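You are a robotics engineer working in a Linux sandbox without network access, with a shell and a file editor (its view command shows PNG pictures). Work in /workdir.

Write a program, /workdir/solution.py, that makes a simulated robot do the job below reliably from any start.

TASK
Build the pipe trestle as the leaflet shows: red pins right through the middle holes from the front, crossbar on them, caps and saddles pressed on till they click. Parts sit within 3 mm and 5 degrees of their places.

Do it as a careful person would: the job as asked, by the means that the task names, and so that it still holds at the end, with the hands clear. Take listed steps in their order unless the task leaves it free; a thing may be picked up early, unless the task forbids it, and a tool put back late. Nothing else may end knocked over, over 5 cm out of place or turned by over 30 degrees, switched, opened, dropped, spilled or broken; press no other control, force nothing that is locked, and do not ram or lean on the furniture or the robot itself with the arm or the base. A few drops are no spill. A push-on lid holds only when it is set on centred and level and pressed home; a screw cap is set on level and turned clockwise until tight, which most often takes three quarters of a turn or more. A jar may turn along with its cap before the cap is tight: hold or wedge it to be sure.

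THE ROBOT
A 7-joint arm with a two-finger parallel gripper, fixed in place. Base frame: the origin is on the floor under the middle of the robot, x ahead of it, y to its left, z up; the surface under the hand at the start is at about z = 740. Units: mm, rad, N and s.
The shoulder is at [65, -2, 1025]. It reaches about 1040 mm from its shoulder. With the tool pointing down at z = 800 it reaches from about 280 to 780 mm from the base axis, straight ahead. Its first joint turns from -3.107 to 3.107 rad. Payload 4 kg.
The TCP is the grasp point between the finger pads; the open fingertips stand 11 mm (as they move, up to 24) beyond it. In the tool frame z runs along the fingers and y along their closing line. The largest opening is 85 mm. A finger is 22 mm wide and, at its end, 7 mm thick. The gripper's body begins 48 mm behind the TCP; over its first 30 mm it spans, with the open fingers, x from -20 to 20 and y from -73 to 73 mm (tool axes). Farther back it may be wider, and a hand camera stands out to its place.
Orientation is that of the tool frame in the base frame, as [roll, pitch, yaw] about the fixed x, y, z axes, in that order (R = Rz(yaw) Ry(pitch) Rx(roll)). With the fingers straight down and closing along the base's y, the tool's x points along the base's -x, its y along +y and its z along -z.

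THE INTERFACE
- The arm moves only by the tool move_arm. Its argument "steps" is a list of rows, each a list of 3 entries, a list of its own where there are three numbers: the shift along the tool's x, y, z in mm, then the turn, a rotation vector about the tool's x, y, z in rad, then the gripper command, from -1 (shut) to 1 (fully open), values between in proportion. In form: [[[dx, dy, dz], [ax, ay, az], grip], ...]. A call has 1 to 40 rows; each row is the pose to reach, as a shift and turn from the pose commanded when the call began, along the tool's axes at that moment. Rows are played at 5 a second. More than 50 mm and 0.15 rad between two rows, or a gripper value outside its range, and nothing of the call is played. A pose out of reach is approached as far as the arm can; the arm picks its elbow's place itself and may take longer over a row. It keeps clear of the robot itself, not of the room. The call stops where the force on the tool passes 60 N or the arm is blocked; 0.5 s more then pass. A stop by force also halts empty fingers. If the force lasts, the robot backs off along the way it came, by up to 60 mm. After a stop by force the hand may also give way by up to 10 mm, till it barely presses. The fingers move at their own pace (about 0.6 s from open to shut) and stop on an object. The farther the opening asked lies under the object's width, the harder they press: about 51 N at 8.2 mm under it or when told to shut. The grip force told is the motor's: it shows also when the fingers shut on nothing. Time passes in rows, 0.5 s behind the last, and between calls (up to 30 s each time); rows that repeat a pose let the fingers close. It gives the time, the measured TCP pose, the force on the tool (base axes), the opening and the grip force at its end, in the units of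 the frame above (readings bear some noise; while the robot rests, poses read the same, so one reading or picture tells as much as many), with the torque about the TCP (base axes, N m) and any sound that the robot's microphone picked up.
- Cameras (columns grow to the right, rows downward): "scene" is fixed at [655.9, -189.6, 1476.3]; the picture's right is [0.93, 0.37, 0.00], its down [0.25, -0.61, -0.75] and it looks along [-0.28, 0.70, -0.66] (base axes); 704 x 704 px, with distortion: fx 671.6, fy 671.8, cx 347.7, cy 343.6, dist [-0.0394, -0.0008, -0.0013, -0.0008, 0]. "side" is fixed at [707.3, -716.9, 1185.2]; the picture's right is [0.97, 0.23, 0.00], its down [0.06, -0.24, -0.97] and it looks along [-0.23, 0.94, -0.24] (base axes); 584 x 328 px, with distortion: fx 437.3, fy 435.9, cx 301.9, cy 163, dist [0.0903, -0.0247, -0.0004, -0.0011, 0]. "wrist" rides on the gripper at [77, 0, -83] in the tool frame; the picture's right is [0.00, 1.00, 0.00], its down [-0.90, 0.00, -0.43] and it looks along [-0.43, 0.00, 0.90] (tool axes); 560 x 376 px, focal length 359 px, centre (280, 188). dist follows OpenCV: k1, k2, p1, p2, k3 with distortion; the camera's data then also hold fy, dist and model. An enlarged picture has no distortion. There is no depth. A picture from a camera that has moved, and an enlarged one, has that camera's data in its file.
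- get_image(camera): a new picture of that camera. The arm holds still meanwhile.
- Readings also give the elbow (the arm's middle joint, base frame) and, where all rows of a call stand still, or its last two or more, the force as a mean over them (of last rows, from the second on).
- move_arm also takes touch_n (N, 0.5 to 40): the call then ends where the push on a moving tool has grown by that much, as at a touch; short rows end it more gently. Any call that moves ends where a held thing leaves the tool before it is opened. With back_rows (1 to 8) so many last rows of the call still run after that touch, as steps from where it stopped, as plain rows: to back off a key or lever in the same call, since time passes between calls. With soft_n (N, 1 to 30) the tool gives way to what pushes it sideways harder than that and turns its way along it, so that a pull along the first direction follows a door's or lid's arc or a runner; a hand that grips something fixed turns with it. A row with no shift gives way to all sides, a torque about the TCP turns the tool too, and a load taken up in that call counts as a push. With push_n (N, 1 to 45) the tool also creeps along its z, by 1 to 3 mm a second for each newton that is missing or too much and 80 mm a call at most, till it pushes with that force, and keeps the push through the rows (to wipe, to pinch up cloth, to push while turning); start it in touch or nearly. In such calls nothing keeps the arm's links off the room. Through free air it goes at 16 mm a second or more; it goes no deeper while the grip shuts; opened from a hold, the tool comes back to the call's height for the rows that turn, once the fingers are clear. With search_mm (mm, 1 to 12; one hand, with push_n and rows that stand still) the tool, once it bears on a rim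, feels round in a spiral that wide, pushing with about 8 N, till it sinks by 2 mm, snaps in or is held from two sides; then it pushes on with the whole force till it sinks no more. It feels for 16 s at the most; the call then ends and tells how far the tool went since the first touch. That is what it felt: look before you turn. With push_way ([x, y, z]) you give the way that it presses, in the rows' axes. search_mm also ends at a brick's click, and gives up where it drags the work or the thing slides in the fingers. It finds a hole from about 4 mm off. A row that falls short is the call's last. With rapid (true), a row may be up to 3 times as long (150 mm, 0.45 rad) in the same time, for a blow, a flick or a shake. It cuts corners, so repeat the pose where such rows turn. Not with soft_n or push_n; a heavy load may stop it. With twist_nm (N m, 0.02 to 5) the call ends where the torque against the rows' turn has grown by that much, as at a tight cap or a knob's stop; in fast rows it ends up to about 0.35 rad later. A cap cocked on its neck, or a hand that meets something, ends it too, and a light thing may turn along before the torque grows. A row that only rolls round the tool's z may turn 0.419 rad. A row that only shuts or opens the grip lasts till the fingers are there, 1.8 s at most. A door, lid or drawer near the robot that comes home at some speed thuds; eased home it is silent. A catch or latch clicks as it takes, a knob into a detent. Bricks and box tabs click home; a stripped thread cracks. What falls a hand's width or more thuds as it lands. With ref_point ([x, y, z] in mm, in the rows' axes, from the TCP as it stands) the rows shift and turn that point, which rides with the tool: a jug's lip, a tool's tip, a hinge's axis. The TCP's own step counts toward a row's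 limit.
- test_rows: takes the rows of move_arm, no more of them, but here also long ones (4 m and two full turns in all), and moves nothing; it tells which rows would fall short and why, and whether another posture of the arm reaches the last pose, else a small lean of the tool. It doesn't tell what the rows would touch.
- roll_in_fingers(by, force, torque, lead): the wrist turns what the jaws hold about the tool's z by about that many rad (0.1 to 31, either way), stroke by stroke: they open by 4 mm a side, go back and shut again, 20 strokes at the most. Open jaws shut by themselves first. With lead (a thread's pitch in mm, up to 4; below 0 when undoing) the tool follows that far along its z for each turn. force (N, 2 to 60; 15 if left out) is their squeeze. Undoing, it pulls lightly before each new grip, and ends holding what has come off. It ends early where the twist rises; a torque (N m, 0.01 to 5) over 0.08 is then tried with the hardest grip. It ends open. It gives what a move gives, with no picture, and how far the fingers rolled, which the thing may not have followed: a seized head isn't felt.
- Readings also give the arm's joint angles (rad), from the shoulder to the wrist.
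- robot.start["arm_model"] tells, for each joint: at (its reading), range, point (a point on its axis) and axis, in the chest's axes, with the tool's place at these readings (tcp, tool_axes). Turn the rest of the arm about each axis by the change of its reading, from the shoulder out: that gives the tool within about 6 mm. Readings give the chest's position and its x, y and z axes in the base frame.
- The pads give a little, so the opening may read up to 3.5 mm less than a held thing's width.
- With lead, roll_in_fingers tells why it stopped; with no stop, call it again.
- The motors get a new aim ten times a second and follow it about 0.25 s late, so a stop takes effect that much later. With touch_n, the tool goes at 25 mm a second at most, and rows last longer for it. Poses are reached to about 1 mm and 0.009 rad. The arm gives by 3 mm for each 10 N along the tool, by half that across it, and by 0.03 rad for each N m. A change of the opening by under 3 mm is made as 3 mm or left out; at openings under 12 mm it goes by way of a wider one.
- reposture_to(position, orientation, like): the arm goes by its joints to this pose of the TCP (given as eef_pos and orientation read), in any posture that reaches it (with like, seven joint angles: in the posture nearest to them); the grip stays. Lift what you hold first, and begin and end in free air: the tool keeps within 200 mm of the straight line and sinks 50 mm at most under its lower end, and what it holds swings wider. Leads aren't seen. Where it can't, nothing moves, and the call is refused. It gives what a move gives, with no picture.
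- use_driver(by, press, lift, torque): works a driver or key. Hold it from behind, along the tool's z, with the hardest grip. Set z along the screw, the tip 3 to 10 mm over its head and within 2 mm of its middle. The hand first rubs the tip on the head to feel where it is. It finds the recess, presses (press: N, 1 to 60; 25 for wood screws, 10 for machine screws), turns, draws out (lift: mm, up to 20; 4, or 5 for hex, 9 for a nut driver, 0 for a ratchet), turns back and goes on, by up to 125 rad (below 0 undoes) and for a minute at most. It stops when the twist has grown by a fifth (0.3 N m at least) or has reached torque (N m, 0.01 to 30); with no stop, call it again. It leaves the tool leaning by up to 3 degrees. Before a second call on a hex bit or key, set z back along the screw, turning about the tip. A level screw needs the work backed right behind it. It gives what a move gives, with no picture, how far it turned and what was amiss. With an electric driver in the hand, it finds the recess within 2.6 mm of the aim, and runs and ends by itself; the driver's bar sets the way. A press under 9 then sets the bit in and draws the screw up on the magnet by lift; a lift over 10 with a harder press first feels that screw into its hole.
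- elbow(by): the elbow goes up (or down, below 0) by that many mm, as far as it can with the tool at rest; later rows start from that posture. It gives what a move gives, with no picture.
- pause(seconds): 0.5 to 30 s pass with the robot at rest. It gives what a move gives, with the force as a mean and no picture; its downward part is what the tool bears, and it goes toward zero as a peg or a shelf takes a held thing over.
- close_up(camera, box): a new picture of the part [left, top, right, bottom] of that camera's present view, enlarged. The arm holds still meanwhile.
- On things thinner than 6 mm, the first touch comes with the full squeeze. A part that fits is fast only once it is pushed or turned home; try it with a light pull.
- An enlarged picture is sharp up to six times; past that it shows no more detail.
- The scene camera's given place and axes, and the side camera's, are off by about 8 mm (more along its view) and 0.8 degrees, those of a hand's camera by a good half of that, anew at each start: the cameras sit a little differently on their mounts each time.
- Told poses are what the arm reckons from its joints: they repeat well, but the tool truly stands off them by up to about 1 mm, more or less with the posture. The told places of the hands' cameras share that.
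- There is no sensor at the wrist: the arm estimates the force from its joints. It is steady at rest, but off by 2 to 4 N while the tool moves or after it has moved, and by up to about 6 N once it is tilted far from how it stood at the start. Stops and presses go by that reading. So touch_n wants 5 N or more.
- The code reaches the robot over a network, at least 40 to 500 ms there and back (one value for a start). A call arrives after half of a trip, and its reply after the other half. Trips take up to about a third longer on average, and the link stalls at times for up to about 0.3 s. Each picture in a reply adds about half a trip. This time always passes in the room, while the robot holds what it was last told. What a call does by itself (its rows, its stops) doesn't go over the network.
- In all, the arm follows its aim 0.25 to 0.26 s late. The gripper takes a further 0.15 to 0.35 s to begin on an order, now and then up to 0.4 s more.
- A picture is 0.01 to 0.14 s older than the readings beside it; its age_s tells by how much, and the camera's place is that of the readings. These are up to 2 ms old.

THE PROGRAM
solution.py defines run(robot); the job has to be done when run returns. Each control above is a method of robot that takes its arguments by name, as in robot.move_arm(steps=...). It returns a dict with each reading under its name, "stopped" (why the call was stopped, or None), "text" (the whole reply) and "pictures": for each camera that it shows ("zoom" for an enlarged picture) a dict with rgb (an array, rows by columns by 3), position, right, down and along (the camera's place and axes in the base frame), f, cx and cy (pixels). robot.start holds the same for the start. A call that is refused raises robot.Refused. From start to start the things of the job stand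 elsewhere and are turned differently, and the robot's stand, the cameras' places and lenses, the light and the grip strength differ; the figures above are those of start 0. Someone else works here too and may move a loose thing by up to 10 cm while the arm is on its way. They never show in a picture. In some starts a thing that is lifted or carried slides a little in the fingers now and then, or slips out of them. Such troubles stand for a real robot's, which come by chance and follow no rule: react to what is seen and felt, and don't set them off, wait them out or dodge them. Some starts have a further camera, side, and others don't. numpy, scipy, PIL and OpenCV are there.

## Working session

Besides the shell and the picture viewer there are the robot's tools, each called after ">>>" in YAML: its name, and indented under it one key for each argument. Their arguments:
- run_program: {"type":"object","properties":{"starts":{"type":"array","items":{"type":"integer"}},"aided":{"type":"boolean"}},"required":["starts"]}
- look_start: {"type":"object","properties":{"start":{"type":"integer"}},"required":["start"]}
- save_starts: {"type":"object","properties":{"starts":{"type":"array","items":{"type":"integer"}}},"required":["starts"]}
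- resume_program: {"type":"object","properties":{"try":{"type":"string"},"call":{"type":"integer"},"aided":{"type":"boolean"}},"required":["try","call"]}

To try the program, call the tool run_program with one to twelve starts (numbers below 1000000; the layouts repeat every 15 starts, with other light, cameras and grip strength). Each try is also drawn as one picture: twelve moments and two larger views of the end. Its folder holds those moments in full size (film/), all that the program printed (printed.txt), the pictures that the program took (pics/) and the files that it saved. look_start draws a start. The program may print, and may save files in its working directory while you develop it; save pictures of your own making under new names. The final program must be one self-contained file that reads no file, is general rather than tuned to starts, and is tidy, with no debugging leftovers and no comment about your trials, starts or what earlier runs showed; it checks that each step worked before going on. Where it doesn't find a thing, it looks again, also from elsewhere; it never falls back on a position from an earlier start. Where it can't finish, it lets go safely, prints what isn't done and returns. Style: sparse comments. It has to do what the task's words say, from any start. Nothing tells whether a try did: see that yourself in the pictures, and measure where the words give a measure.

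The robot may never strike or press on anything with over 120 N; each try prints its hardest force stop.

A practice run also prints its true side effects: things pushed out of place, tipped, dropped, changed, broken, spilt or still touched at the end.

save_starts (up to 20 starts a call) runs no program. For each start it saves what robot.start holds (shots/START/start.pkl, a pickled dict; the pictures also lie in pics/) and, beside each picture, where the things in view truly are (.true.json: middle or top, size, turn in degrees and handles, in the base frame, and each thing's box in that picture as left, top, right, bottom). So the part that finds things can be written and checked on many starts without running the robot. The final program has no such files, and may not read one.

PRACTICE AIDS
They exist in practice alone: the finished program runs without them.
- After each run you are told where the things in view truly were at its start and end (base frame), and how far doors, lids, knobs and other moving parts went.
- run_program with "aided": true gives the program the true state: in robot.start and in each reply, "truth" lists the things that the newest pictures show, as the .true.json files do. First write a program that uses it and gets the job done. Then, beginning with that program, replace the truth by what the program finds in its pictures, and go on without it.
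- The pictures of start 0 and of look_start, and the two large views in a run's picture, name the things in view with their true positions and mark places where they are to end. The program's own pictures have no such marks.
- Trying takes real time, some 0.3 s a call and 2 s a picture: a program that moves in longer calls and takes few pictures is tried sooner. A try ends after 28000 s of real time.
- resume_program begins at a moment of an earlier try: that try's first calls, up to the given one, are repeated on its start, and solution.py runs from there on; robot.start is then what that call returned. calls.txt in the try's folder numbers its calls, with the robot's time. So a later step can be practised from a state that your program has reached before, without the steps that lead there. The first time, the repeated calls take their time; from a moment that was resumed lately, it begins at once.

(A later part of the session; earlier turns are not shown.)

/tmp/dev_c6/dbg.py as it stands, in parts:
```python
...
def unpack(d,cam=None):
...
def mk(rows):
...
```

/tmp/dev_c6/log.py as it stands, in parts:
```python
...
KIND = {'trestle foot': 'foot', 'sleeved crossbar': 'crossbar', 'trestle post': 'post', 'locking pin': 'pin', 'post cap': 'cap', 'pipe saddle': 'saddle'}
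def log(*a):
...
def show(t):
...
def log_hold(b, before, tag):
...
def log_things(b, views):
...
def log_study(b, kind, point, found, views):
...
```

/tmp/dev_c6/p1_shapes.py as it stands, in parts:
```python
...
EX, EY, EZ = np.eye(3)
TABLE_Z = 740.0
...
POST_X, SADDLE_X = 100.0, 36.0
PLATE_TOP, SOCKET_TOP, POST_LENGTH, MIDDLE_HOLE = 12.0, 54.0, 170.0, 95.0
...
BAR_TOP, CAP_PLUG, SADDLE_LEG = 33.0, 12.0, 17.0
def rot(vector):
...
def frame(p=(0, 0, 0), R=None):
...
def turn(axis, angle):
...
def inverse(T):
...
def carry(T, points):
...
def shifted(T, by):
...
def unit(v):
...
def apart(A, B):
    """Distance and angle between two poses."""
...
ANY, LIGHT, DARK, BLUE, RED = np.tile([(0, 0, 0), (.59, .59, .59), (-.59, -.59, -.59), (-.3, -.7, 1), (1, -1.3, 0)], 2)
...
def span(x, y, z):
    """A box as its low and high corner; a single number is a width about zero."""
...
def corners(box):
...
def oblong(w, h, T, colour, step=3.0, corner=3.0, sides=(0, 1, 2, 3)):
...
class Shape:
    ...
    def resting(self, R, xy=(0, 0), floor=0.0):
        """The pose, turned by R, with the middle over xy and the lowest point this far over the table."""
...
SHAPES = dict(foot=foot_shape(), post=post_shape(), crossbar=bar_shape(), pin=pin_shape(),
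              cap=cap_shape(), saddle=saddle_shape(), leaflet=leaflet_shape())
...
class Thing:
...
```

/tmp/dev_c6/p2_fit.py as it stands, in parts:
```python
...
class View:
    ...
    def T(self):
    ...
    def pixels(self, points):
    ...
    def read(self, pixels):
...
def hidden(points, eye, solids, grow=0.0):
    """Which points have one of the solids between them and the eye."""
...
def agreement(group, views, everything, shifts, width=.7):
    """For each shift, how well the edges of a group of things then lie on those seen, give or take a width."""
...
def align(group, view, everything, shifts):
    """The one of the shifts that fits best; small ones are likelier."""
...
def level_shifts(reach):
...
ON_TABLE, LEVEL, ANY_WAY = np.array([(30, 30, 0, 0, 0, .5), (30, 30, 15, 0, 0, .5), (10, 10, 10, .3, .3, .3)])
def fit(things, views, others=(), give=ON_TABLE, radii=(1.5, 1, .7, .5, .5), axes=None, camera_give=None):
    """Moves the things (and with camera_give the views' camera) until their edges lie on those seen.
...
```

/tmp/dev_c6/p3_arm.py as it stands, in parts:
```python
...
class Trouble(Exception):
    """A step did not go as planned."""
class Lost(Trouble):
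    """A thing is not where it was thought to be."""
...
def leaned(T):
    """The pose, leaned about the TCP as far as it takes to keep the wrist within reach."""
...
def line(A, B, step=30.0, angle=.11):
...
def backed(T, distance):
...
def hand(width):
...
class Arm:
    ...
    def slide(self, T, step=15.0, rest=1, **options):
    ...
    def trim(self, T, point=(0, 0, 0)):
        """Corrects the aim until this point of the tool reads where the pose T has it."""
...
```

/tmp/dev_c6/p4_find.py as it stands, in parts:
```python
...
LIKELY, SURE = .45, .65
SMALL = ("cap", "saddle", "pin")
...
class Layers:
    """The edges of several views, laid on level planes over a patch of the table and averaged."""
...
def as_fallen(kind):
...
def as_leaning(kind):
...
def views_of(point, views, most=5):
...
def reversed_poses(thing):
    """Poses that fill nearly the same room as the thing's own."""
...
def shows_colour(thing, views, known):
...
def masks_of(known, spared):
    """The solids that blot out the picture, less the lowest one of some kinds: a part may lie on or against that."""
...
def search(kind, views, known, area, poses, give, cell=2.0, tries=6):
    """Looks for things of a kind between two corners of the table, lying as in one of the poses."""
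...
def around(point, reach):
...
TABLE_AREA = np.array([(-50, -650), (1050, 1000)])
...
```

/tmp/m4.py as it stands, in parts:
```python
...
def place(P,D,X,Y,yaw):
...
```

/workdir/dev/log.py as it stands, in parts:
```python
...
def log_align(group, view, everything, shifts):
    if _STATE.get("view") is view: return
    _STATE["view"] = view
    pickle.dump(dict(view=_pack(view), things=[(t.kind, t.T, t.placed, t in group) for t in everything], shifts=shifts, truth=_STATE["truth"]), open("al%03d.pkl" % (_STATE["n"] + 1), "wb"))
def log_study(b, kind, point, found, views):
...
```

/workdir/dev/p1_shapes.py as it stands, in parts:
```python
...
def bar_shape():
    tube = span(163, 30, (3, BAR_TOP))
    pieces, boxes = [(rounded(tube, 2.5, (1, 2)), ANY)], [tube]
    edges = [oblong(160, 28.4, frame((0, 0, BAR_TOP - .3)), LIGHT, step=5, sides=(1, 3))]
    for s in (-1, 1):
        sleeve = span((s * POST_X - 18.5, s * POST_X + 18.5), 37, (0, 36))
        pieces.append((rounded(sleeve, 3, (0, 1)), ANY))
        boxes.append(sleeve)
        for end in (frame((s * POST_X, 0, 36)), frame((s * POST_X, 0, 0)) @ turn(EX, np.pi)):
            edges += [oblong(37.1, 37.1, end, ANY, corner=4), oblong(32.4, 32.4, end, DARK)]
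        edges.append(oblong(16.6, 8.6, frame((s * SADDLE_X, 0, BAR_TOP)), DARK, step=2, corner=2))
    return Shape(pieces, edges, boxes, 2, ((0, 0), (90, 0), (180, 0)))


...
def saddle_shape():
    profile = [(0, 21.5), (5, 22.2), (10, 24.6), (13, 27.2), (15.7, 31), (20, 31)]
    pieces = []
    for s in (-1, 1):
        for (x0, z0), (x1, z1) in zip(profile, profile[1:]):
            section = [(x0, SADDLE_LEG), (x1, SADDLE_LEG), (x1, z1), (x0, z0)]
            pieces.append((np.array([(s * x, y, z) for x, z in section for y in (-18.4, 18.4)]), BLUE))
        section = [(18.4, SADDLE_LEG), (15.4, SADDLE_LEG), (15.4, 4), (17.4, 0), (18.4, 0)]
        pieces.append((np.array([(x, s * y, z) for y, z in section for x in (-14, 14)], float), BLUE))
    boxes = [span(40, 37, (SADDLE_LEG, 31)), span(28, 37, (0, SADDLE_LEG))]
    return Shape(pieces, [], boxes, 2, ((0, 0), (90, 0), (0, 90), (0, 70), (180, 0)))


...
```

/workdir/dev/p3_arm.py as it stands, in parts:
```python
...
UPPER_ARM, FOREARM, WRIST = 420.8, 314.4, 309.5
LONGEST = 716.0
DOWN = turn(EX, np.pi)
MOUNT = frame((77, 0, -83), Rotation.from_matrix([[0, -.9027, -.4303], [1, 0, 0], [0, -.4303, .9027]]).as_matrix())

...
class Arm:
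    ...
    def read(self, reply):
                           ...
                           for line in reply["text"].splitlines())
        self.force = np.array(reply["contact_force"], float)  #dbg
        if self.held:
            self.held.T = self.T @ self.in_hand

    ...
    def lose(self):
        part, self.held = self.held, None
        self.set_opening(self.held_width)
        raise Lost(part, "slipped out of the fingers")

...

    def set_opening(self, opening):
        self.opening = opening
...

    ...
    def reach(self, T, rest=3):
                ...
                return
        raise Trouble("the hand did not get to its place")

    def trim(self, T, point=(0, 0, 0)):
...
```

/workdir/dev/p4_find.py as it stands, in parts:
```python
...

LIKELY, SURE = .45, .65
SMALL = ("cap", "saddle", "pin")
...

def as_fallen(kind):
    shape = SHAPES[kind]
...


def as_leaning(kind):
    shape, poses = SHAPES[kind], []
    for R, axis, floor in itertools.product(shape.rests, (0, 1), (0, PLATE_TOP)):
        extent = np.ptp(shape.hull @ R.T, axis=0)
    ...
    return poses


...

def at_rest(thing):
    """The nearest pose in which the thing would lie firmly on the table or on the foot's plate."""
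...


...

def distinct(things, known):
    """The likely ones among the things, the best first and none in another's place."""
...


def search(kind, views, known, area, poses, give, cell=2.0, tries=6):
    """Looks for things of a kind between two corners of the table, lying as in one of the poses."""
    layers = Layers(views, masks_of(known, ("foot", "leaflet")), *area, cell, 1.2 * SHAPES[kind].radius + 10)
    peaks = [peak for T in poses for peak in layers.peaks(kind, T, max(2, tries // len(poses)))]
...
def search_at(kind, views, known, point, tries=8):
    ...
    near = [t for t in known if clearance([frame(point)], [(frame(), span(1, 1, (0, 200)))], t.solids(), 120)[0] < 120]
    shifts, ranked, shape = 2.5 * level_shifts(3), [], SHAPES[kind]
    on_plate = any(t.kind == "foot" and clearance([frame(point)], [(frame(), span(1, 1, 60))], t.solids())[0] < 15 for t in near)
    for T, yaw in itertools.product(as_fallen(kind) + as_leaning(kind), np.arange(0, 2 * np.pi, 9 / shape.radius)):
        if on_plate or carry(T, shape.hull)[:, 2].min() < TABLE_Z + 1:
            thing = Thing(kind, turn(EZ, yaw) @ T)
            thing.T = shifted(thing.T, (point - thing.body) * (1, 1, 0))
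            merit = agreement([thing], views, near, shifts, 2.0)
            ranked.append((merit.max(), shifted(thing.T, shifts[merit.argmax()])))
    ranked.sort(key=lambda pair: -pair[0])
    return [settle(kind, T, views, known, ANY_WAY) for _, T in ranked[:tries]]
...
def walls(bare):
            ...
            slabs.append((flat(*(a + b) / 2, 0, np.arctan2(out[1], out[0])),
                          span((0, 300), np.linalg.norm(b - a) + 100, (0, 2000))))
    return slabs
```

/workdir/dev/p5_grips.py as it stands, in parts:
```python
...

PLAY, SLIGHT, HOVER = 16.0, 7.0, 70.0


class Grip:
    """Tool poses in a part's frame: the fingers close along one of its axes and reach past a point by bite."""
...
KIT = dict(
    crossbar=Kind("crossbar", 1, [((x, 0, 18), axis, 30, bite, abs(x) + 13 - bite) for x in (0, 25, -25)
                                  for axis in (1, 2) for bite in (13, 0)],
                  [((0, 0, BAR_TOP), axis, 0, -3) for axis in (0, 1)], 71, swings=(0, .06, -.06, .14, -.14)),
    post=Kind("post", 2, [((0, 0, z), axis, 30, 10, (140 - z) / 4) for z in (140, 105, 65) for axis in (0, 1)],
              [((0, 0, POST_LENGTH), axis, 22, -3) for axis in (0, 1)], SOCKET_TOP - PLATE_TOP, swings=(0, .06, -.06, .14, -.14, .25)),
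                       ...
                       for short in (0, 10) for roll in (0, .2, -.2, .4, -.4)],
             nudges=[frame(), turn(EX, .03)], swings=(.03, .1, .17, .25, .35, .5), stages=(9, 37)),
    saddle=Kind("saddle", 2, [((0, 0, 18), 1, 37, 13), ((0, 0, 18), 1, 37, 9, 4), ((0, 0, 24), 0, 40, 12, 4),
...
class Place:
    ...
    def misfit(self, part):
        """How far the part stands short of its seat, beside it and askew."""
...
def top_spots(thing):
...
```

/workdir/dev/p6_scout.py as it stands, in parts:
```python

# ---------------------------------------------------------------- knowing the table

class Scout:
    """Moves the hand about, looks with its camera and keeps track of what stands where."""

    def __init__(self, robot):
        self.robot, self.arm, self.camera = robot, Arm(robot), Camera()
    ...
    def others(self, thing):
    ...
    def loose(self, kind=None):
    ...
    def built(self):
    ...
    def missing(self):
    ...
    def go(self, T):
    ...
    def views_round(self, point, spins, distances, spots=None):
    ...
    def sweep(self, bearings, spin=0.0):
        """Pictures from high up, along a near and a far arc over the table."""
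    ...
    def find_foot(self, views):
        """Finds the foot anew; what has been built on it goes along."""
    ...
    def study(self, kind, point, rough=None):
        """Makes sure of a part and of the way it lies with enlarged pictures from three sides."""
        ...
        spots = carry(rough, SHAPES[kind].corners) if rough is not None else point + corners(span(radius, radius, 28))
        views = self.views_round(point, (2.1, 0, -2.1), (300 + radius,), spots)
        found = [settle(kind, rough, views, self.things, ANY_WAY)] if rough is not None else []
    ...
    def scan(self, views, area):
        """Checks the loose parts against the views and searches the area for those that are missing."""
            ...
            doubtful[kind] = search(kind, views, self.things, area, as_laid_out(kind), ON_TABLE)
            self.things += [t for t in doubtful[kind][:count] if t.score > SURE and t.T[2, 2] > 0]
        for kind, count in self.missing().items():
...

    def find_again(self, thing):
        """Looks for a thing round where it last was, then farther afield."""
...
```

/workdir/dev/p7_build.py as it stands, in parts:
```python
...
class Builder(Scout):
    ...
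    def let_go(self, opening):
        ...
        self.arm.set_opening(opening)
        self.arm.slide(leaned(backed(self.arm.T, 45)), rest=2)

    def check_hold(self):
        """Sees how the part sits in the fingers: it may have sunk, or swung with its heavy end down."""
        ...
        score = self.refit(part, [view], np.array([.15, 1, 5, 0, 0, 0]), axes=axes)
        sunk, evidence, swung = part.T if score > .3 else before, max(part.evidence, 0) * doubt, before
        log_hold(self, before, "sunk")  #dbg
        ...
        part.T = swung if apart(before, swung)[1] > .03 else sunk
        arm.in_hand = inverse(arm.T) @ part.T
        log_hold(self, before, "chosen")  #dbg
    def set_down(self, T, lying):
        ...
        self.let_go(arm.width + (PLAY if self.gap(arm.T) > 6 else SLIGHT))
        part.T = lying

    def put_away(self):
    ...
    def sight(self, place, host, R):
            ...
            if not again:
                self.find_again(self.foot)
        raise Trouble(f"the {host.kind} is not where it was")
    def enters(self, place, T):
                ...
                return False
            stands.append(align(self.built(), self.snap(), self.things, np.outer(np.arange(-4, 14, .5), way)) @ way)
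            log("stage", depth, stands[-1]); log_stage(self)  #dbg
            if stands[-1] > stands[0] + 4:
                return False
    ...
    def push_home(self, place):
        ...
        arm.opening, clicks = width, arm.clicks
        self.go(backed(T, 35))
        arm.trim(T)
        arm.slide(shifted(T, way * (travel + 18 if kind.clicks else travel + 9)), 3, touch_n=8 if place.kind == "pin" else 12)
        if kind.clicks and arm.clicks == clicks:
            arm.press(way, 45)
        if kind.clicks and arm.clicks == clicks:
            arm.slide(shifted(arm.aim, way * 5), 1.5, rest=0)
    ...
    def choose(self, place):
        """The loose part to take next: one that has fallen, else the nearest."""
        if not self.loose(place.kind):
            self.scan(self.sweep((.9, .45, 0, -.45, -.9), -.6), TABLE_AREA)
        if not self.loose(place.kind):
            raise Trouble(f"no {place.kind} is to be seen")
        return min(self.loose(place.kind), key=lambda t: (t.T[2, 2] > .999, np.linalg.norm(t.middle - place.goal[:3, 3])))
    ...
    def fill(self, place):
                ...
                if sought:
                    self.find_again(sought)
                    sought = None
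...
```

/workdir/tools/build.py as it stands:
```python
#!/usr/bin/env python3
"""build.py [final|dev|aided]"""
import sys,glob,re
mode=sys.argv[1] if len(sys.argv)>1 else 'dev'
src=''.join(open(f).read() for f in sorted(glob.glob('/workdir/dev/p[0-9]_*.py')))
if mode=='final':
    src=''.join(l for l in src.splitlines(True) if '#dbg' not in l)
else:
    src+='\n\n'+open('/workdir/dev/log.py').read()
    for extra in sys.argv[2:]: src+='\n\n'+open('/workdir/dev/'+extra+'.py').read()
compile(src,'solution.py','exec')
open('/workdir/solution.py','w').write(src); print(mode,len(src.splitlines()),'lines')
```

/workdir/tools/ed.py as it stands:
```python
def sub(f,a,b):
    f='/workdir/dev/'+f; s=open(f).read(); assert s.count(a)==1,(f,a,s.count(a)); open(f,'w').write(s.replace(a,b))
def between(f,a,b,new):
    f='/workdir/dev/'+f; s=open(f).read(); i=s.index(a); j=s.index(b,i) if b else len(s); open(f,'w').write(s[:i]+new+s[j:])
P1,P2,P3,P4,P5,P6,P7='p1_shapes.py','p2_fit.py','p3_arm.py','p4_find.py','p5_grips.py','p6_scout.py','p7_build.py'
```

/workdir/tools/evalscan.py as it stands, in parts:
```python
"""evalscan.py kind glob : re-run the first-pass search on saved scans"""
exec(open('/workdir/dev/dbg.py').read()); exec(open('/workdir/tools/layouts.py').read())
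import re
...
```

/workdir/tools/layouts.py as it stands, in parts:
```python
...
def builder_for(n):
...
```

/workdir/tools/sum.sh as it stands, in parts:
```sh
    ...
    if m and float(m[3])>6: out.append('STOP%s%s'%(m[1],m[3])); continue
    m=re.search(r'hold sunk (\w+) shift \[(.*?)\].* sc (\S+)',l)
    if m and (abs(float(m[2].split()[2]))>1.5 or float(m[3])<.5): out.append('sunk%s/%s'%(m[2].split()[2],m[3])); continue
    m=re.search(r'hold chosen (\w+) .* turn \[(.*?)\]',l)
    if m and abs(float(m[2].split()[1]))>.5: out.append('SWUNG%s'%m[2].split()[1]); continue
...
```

View /tmp/m.jpg

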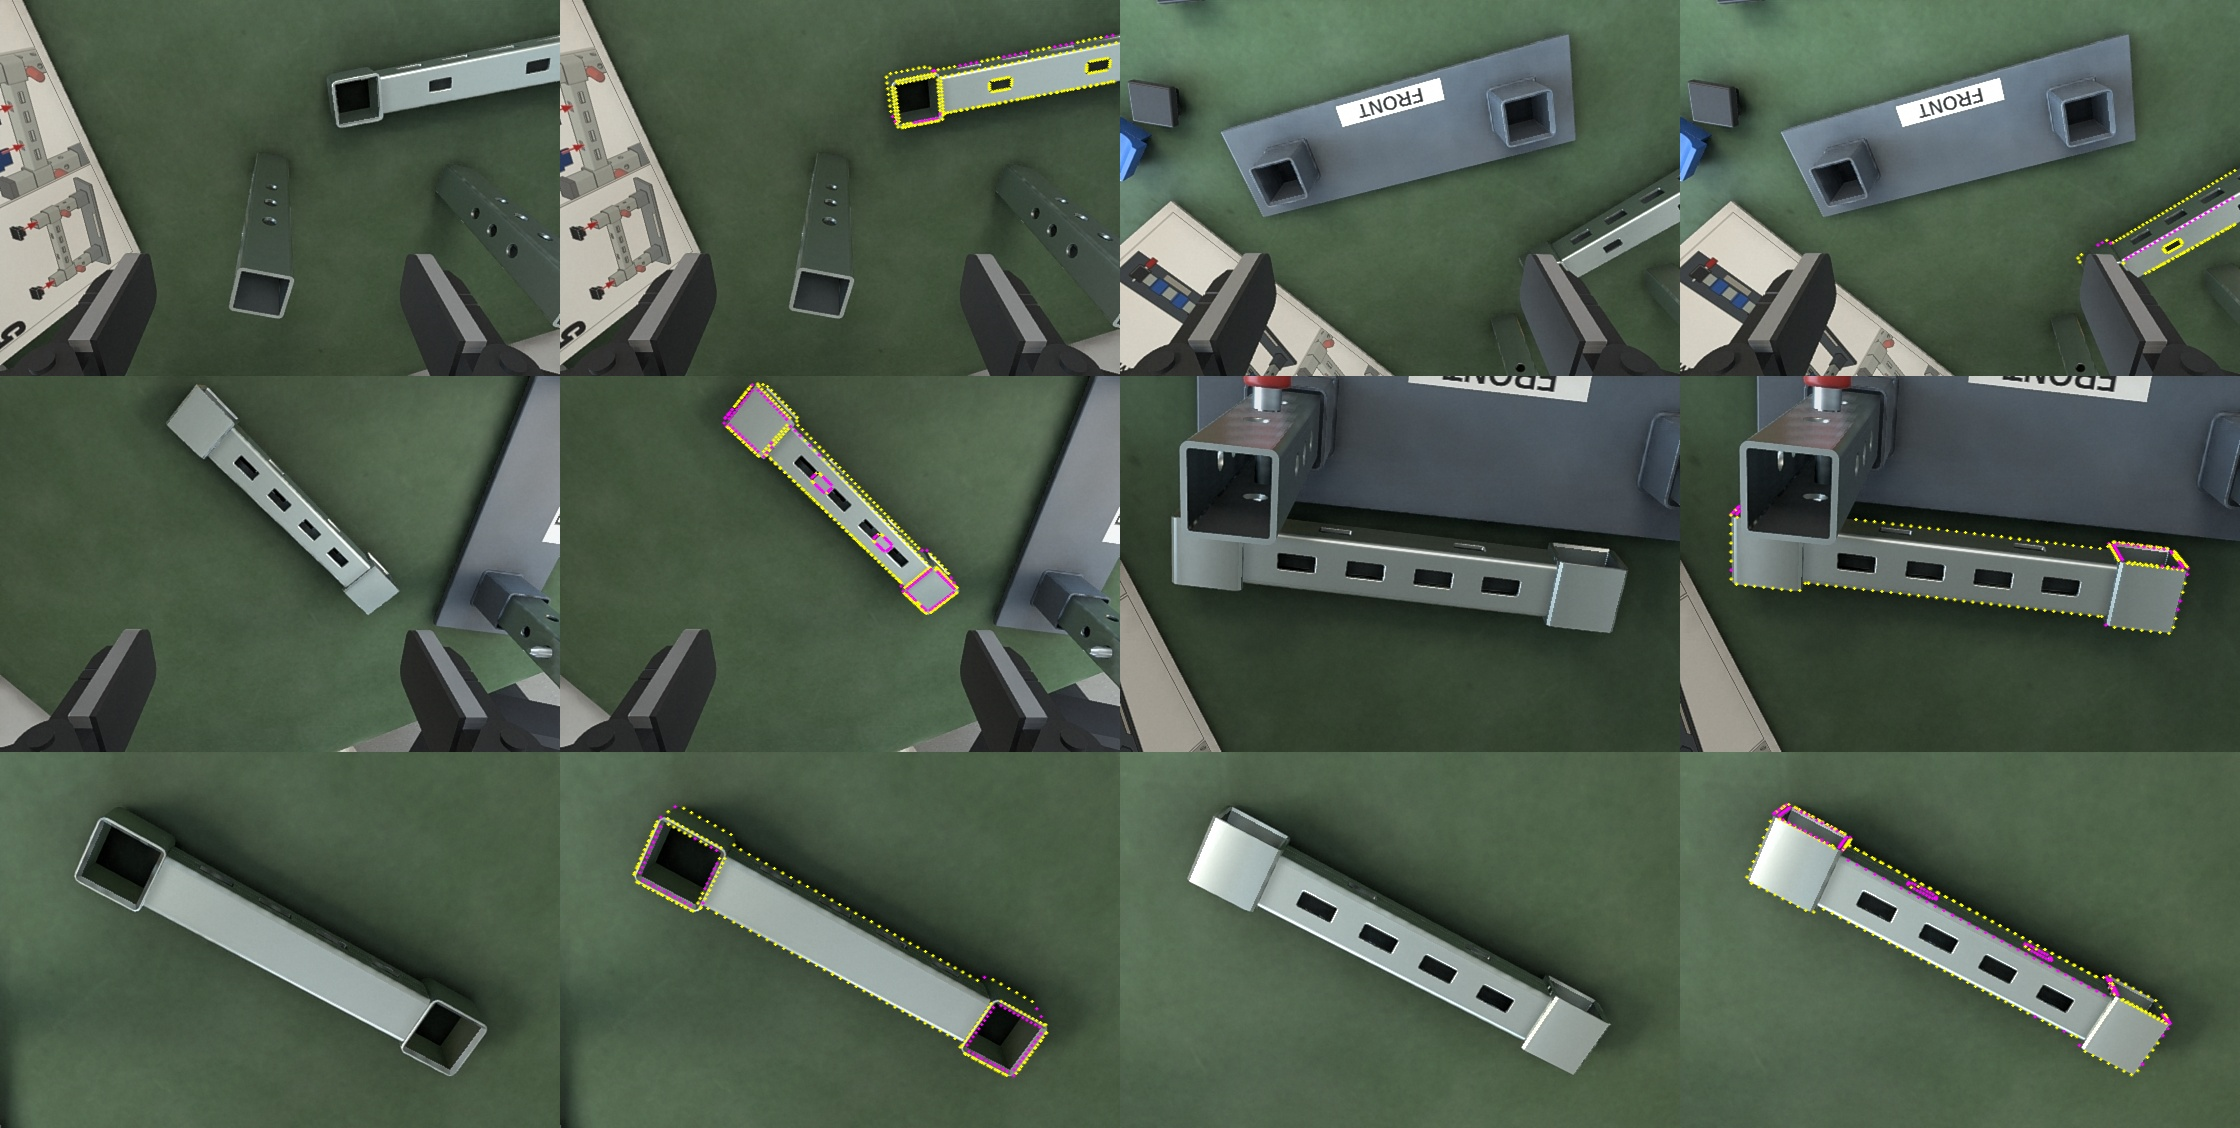

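```bash
cd /workdir && cat > /tmp/t11.py <<'E'
exec(open('/workdir/dev/dbg.py').read())
rows=[]
for f in ('study4','study2'):
    d=pickle.load(open('/workdir/runs/018_start38/%s.pkl'%f,'rb')); T=d['found'][0]
    s=np.sign(T[2,1])
    for v in map(unpack,d['views']):
        xs,zs=np.arange(-90,90,.2),np.arange(-2,38,.2)
        P=np.stack(np.broadcast_arrays(xs[None],15.*s,zs[:,None]),-1)
        im=v.read(v.pixels(carry(T,P))); rows.append(im)
        g=im.mean(2); line=g[95:105].mean(0); e=np.gradient(cv2.GaussianBlur(line[None],(0,0),1)[0])
        from scipy.signal import find_peaks
        k=find_peaks(abs(e),height=abs(e).max()*.4,distance=20)[0]; print(f,xs[k].round(1),end=' ')
        col=g[:,530:550].mean(1); e=np.gradient(cv2.GaussianBlur(col[None],(0,0),1)[0]); k=find_peaks(abs(e),height=abs(e).max()*.3,distance=10)[0]; print(zs[k].round(1))
cv2.imwrite('/tmp/m.jpg',np.vstack(rows)[:,:,::-1])
E
python3 /tmp/t11.py
```

```text
study4 [-63.8 -44.2 -27.8  -8.2   8.2  27.8  44.2  63.8] [ 4.2 13.8 22.2 33.4]
study4 [-81.8 -64.6 -44.6 -28.6  -8.6   7.8  27.4  43.4  63.4  82.2] [ 2.8 13.4 21.8 32.4]
study4 [-64.8 -45.  -29.   -9.2   7.   26.8  43.   62.8] [ 3.2 13.6 22.2 32.2]
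study2 [-81.8 -64.  -44.4 -28.   -8.4   8.   27.6  44.   63.2] [ 4.   6.  13.8 22.2 32.4]
study2 [-81.2 -63.8 -44.2 -27.8  -8.2   8.2  27.8  44.   63.8] [ 3.2 12.8 21.4 32.4]
study2 [-82.4 -63.8 -44.2 -27.8  -8.2   8.2  27.6  44.2  63.6] [ 3.6 13.6 22.2 32. ][ WARN:0@1.011] global loadsave.cpp:1063 imwrite_ Unsupported depth image for selected encoder is fallbacked to CV_8U.
```

```bash
cd /workdir && cat > /tmp/e4.py <<'E'
exec(open('/workdir/tools/ed.py').read())
# shapes
sub(P1,'''        edges.append(oblong(16.6, 8.6, frame((s * SADDLE_X, 0, BAR_TOP)), DARK, step=2, corner=2))
''','''        edges.append(oblong(16.6, 8.6, frame((s * SADDLE_X, 0, BAR_TOP)), DARK, step=2, corner=2))
        edges += [oblong(19.6, 8.5, frame((x, -15 * s, 18)) @ turn(EX, s * np.pi / 2), DARK, corner=2) for x in (-54, -18, 18, 54)]
''')
sub(P1,'''    boxes = [span(40, 37, (SADDLE_LEG, 31)), span(28, 37, (0, SADDLE_LEG))]''','''    boxes = [span(40, 37, (SADDLE_LEG, 31))] + [span(28, y, (0, SADDLE_LEG)) for y in ((-18.5, -15.5), (15.5, 18.5))]''')
# arm
sub(P3,'''        self.force = np.array(reply["contact_force"], float)  #dbg
''','''        self.force = np.array(reply["contact_force"], float)
''')
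sub(P3,'''        self.set_opening(self.held_width)
        raise''','''        self.set_opening(self.held_width + SLIGHT)
        self.back_off()
        raise''')
sub(P3,'''    def set_opening(self, opening):''','''    def back_off(self):
        self.slide(leaned(backed(self.T, 45)), rest=2)

    def set_opening(self, opening):''')
sub(P3,'''                return
        raise Trouble("the hand did not get to its place")''','''                return
            if np.linalg.norm(self.force) > 12:
                self.back_off()
                break
        raise Trouble("the hand did not get to its place")''')
sub(P3,'LONGEST = 716.0\n','LONGEST = 716.0\nPLAY, SLIGHT, HOVER = 16.0, 7.0, 70.0\n')
sub(P5,'PLAY, SLIGHT, HOVER = 16.0, 7.0, 70.0\n\n\n','')
sub(P7,'''        self.arm.slide(leaned(backed(self.arm.T, 45)), rest=2)''','''        self.arm.back_off()''')
# finding
between(P4,'def as_fallen','def as_leaning','''def as_fallen(kind, floors=(0, PLATE_TOP)):
    shape = SHAPES[kind]
    return [shape.resting(R, floor=floor) for R in shape.rests for floor in floors]


''')
sub(P4,'def as_leaning(kind):','def as_leaning(kind, floors=(0, PLATE_TOP)):')
sub(P4,'itertools.product(shape.rests, (0, 1), (0, PLATE_TOP))','itertools.product(shape.rests, (0, 1), floors)')
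between(P4,'def at_rest','def distinct','''def floor_under(point, known):
    """How far over the table the highest piece of the trestle beneath the point ends."""
    solids = [s for t in known if t.placed or t.kind == "foot" for s in t.solids()]
    tops = [carry(T, corners(box))[:, 2].max() for T, box in solids if hidden(point[None], point - 500 * EZ, [(T, box)])[0]]
    return max([top - TABLE_Z for top in tops if top < point[2] + 8], default=0.0)


def at_rest(thing, floor):
    """The nearest pose in which the thing would lie firmly at this height."""
    shape, R = thing.shape, thing.T[:3, :3]
    up = max((R @ S[:3, :3] @ rest[2] for rest in shape.rests for S in shape.turns), key=lambda up: up[2])
    return shape.resting(rot(unit(np.cross(up, EZ)) * np.arccos(min(up[2], 1))) @ R, thing.middle[:2], floor)


def settle(kind, T, views, known, give):
    """The thing that this rough pose leads to. It is taken to lean or hover only if that fits clearly better."""
    def fitted(T, give):
        thing = Thing(kind, T)
        fit([thing], near, known, give, (4, 2.5, 1.5, 1, .7, .5))
        return thing

    near = views_of(carry(T, SHAPES[kind].middle), views)
    options = [fitted(T, give)]
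    if options[0].score > .33:
        options += [fitted(T, give) for T in reversed_poses(options[0])]
    if give is ANY_WAY:
        for thing in [option for option in options if option.score > .4]:
            if kind == "pin":
                thing.T = thing.T @ turn(EY, np.arctan2(thing.T[2, 0], thing.T[2, 2]))
            floor, height = floor_under(thing.middle, known), carry(thing.T, thing.shape.hull)[:, 2].min() - TABLE_Z
            thing.evidence *= max(.75 - .012 * max(height - floor, -4 * height, 0), .1)
            options.append(fitted(at_rest(thing, floor), ON_TABLE))
    return max(options, key=lambda t: t.evidence * t.score)


''')
sub(P4,'''def search(kind, views, known, area, poses, give, cell=2.0, tries=6):
    """Looks for things of a kind between two corners of the table, lying as in one of the poses."""
    layers = Layers(views, masks_of(known, ("foot", "leaflet")), *area, cell, 1.2 * SHAPES[kind].radius + 10)''','''def search(kind, views, known, area, poses, give, cell=2.0, tries=6, masked=True):
    """Looks for things of a kind between two corners of the table, lying as in one of the poses."""
    layers = Layers(views, masks_of(known, ("foot", "leaflet")) if masked else [], *area, cell, 1.2 * SHAPES[kind].radius + 10)''')
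between(P4,'    shifts, ranked, shape = 2.5','    ranked.sort(key=lambda pair','''    shifts, ranked, shape = 2.5 * level_shifts(3), [], SHAPES[kind]
    floors = {floor_under(point + (x, y, 0), near) for x in (-15, 15) for y in (-15, 15)}
    for T, yaw in itertools.product(as_fallen(kind, floors) + as_leaning(kind, floors), np.arange(0, 2 * np.pi, 9 / shape.radius)):
        thing = Thing(kind, turn(EZ, yaw) @ T)
        thing.T = shifted(thing.T, (point - thing.body) * (1, 1, 0))
        merit = agreement([thing], views, near, shifts, 2.0)
        ranked.append((merit.max(), shifted(thing.T, shifts[merit.argmax()])))
''')
sub(P4,'span((0, 300), np.linalg.norm(b - a) + 100, (0, 2000))','span((0, 300), np.linalg.norm(b - a) + 1000, (0, 2000))')
# scout
between(P6,'    def find_again',None,'''    def search_trestle(self, place):
        """Looks for a part that has landed in its place or on top of the trestle."""
        kind, shape, goal, depth = place.kind, SHAPES[place.kind], place.goal, KIT[place.kind].depth
        views = self.views_round(carry(goal, shape.middle), THREE_SIDES, (330,), carry(goal, shape.corners))
        found = [Thing(kind, shifted(goal, -place.way * short) @ turn(axis, 5 / shape.radius))
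                 for short in np.arange(0, depth + 5, 5) for axis in (0 * EZ, EX, -EX, EY, -EY)]
        for part in found:
            fit([part], views, self.things, ANY_WAY, (4, 2.5, 1.5, 1, .7, .5))
        part = max(found, key=lambda t: t.evidence)
        short, aside, askew = place.misfit(part)
        log("in place?", show(part), "short", short, "aside", aside, "askew", askew); log_study(self, kind, goal[:3, 3], [part], views)  #dbg
        if part.score > SURE and short > -3 and shows_colour(part, views, self.things):
            self.things.append(part)
            if short < depth - 3 and aside < 4 and askew < .15:
                place.part, part.placed = part, True
        elif kind in SMALL:
            middle = self.foot.middle + 120 * EZ
            views = self.views_round(middle, THREE_SIDES, (350,))
            poses = as_fallen(kind, {round(top_spots(t)[:, 2].max() - TABLE_Z) for t in self.built()})
            poses += [shape.resting(np.eye(3), floor=goal[2, 3] - TABLE_Z + 4)]
            for lead in search(kind, views, self.things, around(middle, 130), poses, ANY_WAY, tries=14, masked=False)[:2]:
                if kind in self.missing():
                    self.study(kind, lead.body, lead.T)

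    def find_again(self, thing, place):
        """Looks for a thing round where it last was, then on the trestle, then farther afield."""
        point, views = np.r_[thing.middle[:2], TABLE_Z], []
        self.things = self.others(thing)
        for reach, distance in ((170, 330), (320, 480)):
            views += self.views_round(point, FOUR_SIDES, (distance,))
            self.scan(views, around(point, reach))
            if reach < 200 and place.kind in self.missing():
                self.search_trestle(place)
            log_things(self, views)  #dbg
            if not self.missing():
                return
        self.scan(views + self.sweep((.9, .45, 0, -.45, -.9)), TABLE_AREA)
''')
sub(P6,'self.views_round(point, (2.1, 0, -2.1), (300 + radius,), spots)','self.views_round(point, THREE_SIDES, (300 + radius,), spots)')
sub(P6,'''knowing the table

''','''knowing the table

THREE_SIDES, FOUR_SIDES = (2.1, 0, -2.1), (-2.3, -.8, .8, 2.3)


''')
sub(P6,'if t.score > SURE and t.T[2, 2] > 0]','if t.score > CERTAIN and t.T[2, 2] > .99]')
sub(P4,'LIKELY, SURE = .45, .65','LIKELY, SURE, CERTAIN = .45, .65, .72')
# builder
sub(P7,'''                self.find_again(self.foot)''','''                self.find_foot(self.views_round(self.foot.middle, FOUR_SIDES, (400,)))''')
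sub(P7,'self.find_again(sought)','self.find_again(sought, place)')
sub(P7,'''        part.T = lying
''','''        part.T, self.things = lying, self.others(part)
        self.study(part.kind, part.body, lying)
        if part.kind in self.missing():
            raise Lost(part, "did not stay where it was put")
''')
sub(P7,'''        if not self.loose(place.kind):
            self.scan(self.sweep((.9, .45, 0, -.45, -.9), -.6), TABLE_AREA)
        if not self.loose(place.kind):
            raise Trouble(f"no {place.kind} is to be seen")''','''        if not self.loose(place.kind):
            self.scan(self.sweep((.9, .45, 0, -.45, -.9), -.6), TABLE_AREA)
        if not self.loose(place.kind):
            raise Lost(Thing(place.kind, place.goal), "is not to be seen")''')
sub(P7,'''np.outer(np.arange(-4, 14, .5), way)) @ way)''','''np.outer(np.arange(-4, 24, .5), way)) @ way)''')
sub(P7,'if stands[-1] > stands[0] + 4:','if stands[-1] > stands[0] + 2:')
sub(P5,'stages=(9, 37)','stages=(10, 24, 38)')
sub(P7,'''        self.go(backed(T, 35))
        arm.trim(T)
''','''        self.go(backed(T, 35))
        if not arm.slide(T, 5, touch_n=10):
            arm.back_off()
            return
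        arm.trim(T)
''')
between(P7,'''        sunk, evidence, swung = part.T if score''','''        arm.in_hand = inverse(arm.T) @ part.T''','''        risen = (part.T - before)[:3, 3] @ axes[:, 2] > 1.5
        sunk, evidence, swung = part.T if score > .3 and not risen else before, max(part.evidence, 0) * doubt, before
        log_hold(self, before, "sunk")  #dbg
        for swing, turning in [(0, 0)] + [(swing, .2) for swing in KIT[part.kind].swings]:
            part.T = frame(pads, rot(droop * swing)) @ shifted(before, -pads)
            part.T = shifted(part.T, align([part], view, self.things, level_shifts(12 if turning == 0 else 8)[:, [0, 2, 1]] @ axes.T / 2))
            fit([part], [view], self.others(part), np.array([1.5, 1, 4, 0, turning, 0]), (2, 1.5, 1, .7, .5, .5), axes)
            log_hold(self, before, "swung")  #dbg
            if turning and part.evidence > evidence:
                swung, evidence = part.T, part.evidence
            elif not turning and part.evidence > evidence + 5:
                sunk, evidence = part.T, part.evidence * doubt
        part.T = swung if apart(before, swung)[1] > .03 else sunk
''')
E
cp -r dev /tmp/dev_c6b; python3 /tmp/e4.py; cat > /tmp/t12.py <<'E'
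exec(open('/workdir/dev/dbg.py').read()); exec(open('/workdir/tools/layouts.py').read())
import re
b=builder_for(0); n_all=0
for lg in sorted(glob.glob('/workdir/runs/01[2-8]*/log.txt')):
    L=open(lg).read().splitlines()
    for i,l in enumerate(L):
        m=re.search(r'hold sunk (\w+)',l)
        if m:
            n=int(re.search(r'fit#(\d+)',L[i-1])[1]); f=lg.replace('log.txt','al%03d.pkl'%n)
            if not os.path.exists(f): continue
            ch=[x for x in L[i:i+12] if 'hold chosen' in x]
            if not ch: continue
            old=np.array(re.search(r'shift \[(.*?)\]',ch[0])[1].split(),float); oldt=np.array(re.search(r'turn \[(.*?)\]',ch[0])[1].split(),float)
            d=pickle.load(open(f,'rb')); v=unpack(d['view']); th=mk(d['things']); p=[t for t,r in zip(th,d['things']) if r[3]][0]; T0=p.T
            b.things=th; b.arm.T=tool=v.hand[0][0]; b.arm.held=p; b.as_gripped=inverse(tool)@T0; b.snap=lambda *a: v
            b.check_hold(); R=tool[:3,:3]; new=R.T@(p.middle-carry(T0,p.shape.middle)); n_all+=1
            if abs(new-old).max()>.6:
                tr=[t for t in d['truth'] or [] if KIND.get(t['name'])==p.kind]
                tr=min(tr,key=lambda t:np.linalg.norm(p.middle-t['centre'])) if tr else None
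                res=[x for x in L[i:i+40] if re.search(r'\] left ',x)]
                print(f[14:],p.kind,'new',new,'%.1f'%np.degrees(apart(T0,p.T)[1]),'old',old,'%.1f'%np.linalg.norm(oldt),'true',R.T@(tr['centre']-carry(T0,p.shape.middle)) if tr and np.linalg.norm(p.middle-tr['centre'])<30 else '',res[0].split('[')[1][-8:] if res else '')
print(n_all)
E
python3 /tmp/t12.py
```

```text
014_start15/al033.pkl crossbar new [ 0.98 -0.09 -0.76] 0.0 old [ 2.44 -0.04  2.53] 4.6 true  r -1.43 
014_start16/al048.pkl saddle new [-1.28 -0.05  4.08] 0.0 old [-0.02  0.02  3.01] 0.0 true  le 1.59 
014_start17/al040.pkl crossbar new [ 0.04  0.02 -0.75] 0.0 old [-0.32 -0.06 -1.93] 2.1 true  ar 1.71 
014_start17/al078.pkl saddle new [-0.98 -0.1   0.7 ] 0.0 old [-0.03 -0.31 -0.02] 0.0 true  le 1.52 
017_start36/al127.pkl saddle new [-0.58  0.1   1.24] 0.0 old [0.01 0.04 0.64] 0.0 true [-1.05 -0.44 -0.06] le 0.92 
018_start3/al067.pkl crossbar new [ 6.72  0.22 -1.39] 0.0 old [-0.   -0.03 -0.26] 0.0 true [-0.59  0.88 -0.5 ] r 70.76 
018_start3/al070.pkl crossbar new [ 6.7   0.32 -1.3 ] 0.0 old [-0.01  0.07 -0.1 ] 0.0 true [-1.37  0.54 -0.19] r 70.70 
018_start3/al073.pkl crossbar new [ 6.37  0.1  -0.04] 0.0 old [7.5  0.33 2.86] 4.0 true [-1.13  0.44 -0.2 ] r 67.75 
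018_start3/al076.pkl crossbar new [ 6.75  0.2  -3.01] 0.0 old [ 3.35  0.21 -0.93] 2.7 true [-1.35  0.77 -0.71] r 71.40 
018_start3/al079.pkl crossbar new [ 6.78  0.23 -3.11] 0.0 old [ 3.43  0.26 -1.03] 2.5 true [-1.48  0.56 -0.21] r 71.21 
018_start3/al082.pkl crossbar new [ 6.89  0.29 -3.36] 0.0 old [ 3.16  0.26 -1.02] 2.1 true [-1.01  0.94 -0.53] r 71.32 
018_start3/al083.pkl crossbar new [-0.  0.  0.] 0.0 old [-0.08  0.04 -2.07] 0.0 true [-0.85  0.26 -0.74] 
018_start3/al092.pkl crossbar new [12.42  0.21 -0.25] 0.0 old [ 0.01  0.23 -0.6 ] 0.0 true [13.67  0.16  0.71] 
018_start38/al068.pkl crossbar new [ 0. -0.  0.] 0.0 old [-0.02 -0.3  -2.18] 0.0 true [-1.95  0.27 -0.99] r 72.58 
018_start38/al074.pkl crossbar new [-0.54 -0.07  0.89] 0.0 old [ 6.29 -0.14 -1.11] 4.0 true [-1.51 -0.61 -0.26] r 71.94 
018_start38/al091.pkl crossbar new [-2.8  -0.12  2.48] 0.0 old [-1.96 -0.1  -0.51] 4.8 true [-3.67  0.08 -1.6 ] r 70.55 
018_start38/al118.pkl crossbar new [ 0.03 -0.05  0.29] 0.0 old [-0.   -0.31  1.97] 0.0 true [-0.63 -0.63 -0.3 ] 
018_start38/al132.pkl crossbar new [-0.    0.07 -0.05] 0.0 old [-0.02 -0.02  0.58] 0.0 true [-0.78  0.03  0.25] 
018_start41/al052.pkl pin new [-3.17  0.22  0.46] 0.0 old [ 0.02  0.14 -3.06] 0.0 true [-3.8  -0.01  0.29] n -4.18 
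018_start7/al061.pkl crossbar new [ 1.05 -0.16  3.08] 3.8 old [-2.47 -0.62  2.78] 2.5 true [-0.18  0.62  0.11] 
018_start7/al074.pkl crossbar new [0.07 0.39 0.23] 0.0 old [ 0.55 -0.34  4.53] 0.0 true [-0.23 -0.13  0.11] 
229
```

```bash
cd /workdir && python3 tools/build.py dev && wc -l solution.py dev/*.py && ls runs | tail -8
```

```text
dev 1862 lines
  1862 solution.py
    17 dev/aided.py
    35 dev/base0.py
    17 dev/dbg.py
    28 dev/drops.py
    83 dev/log.py
    54 dev/meas.py
   253 dev/p1_shapes.py
   229 dev/p2_fit.py
   247 dev/p3_arm.py
   273 dev/p4_find.py
   107 dev/p5_grips.py
   299 dev/p6_scout.py
   369 dev/p7_build.py
    27 dev/pintest.py
    21 dev/rolltest.py
    30 dev/sliptest.py
     7 dev/surveyonly.py
  3958 total
017_start38
017_start41
018_start14
018_start3
018_start35
018_start38
018_start41
018_start7
```

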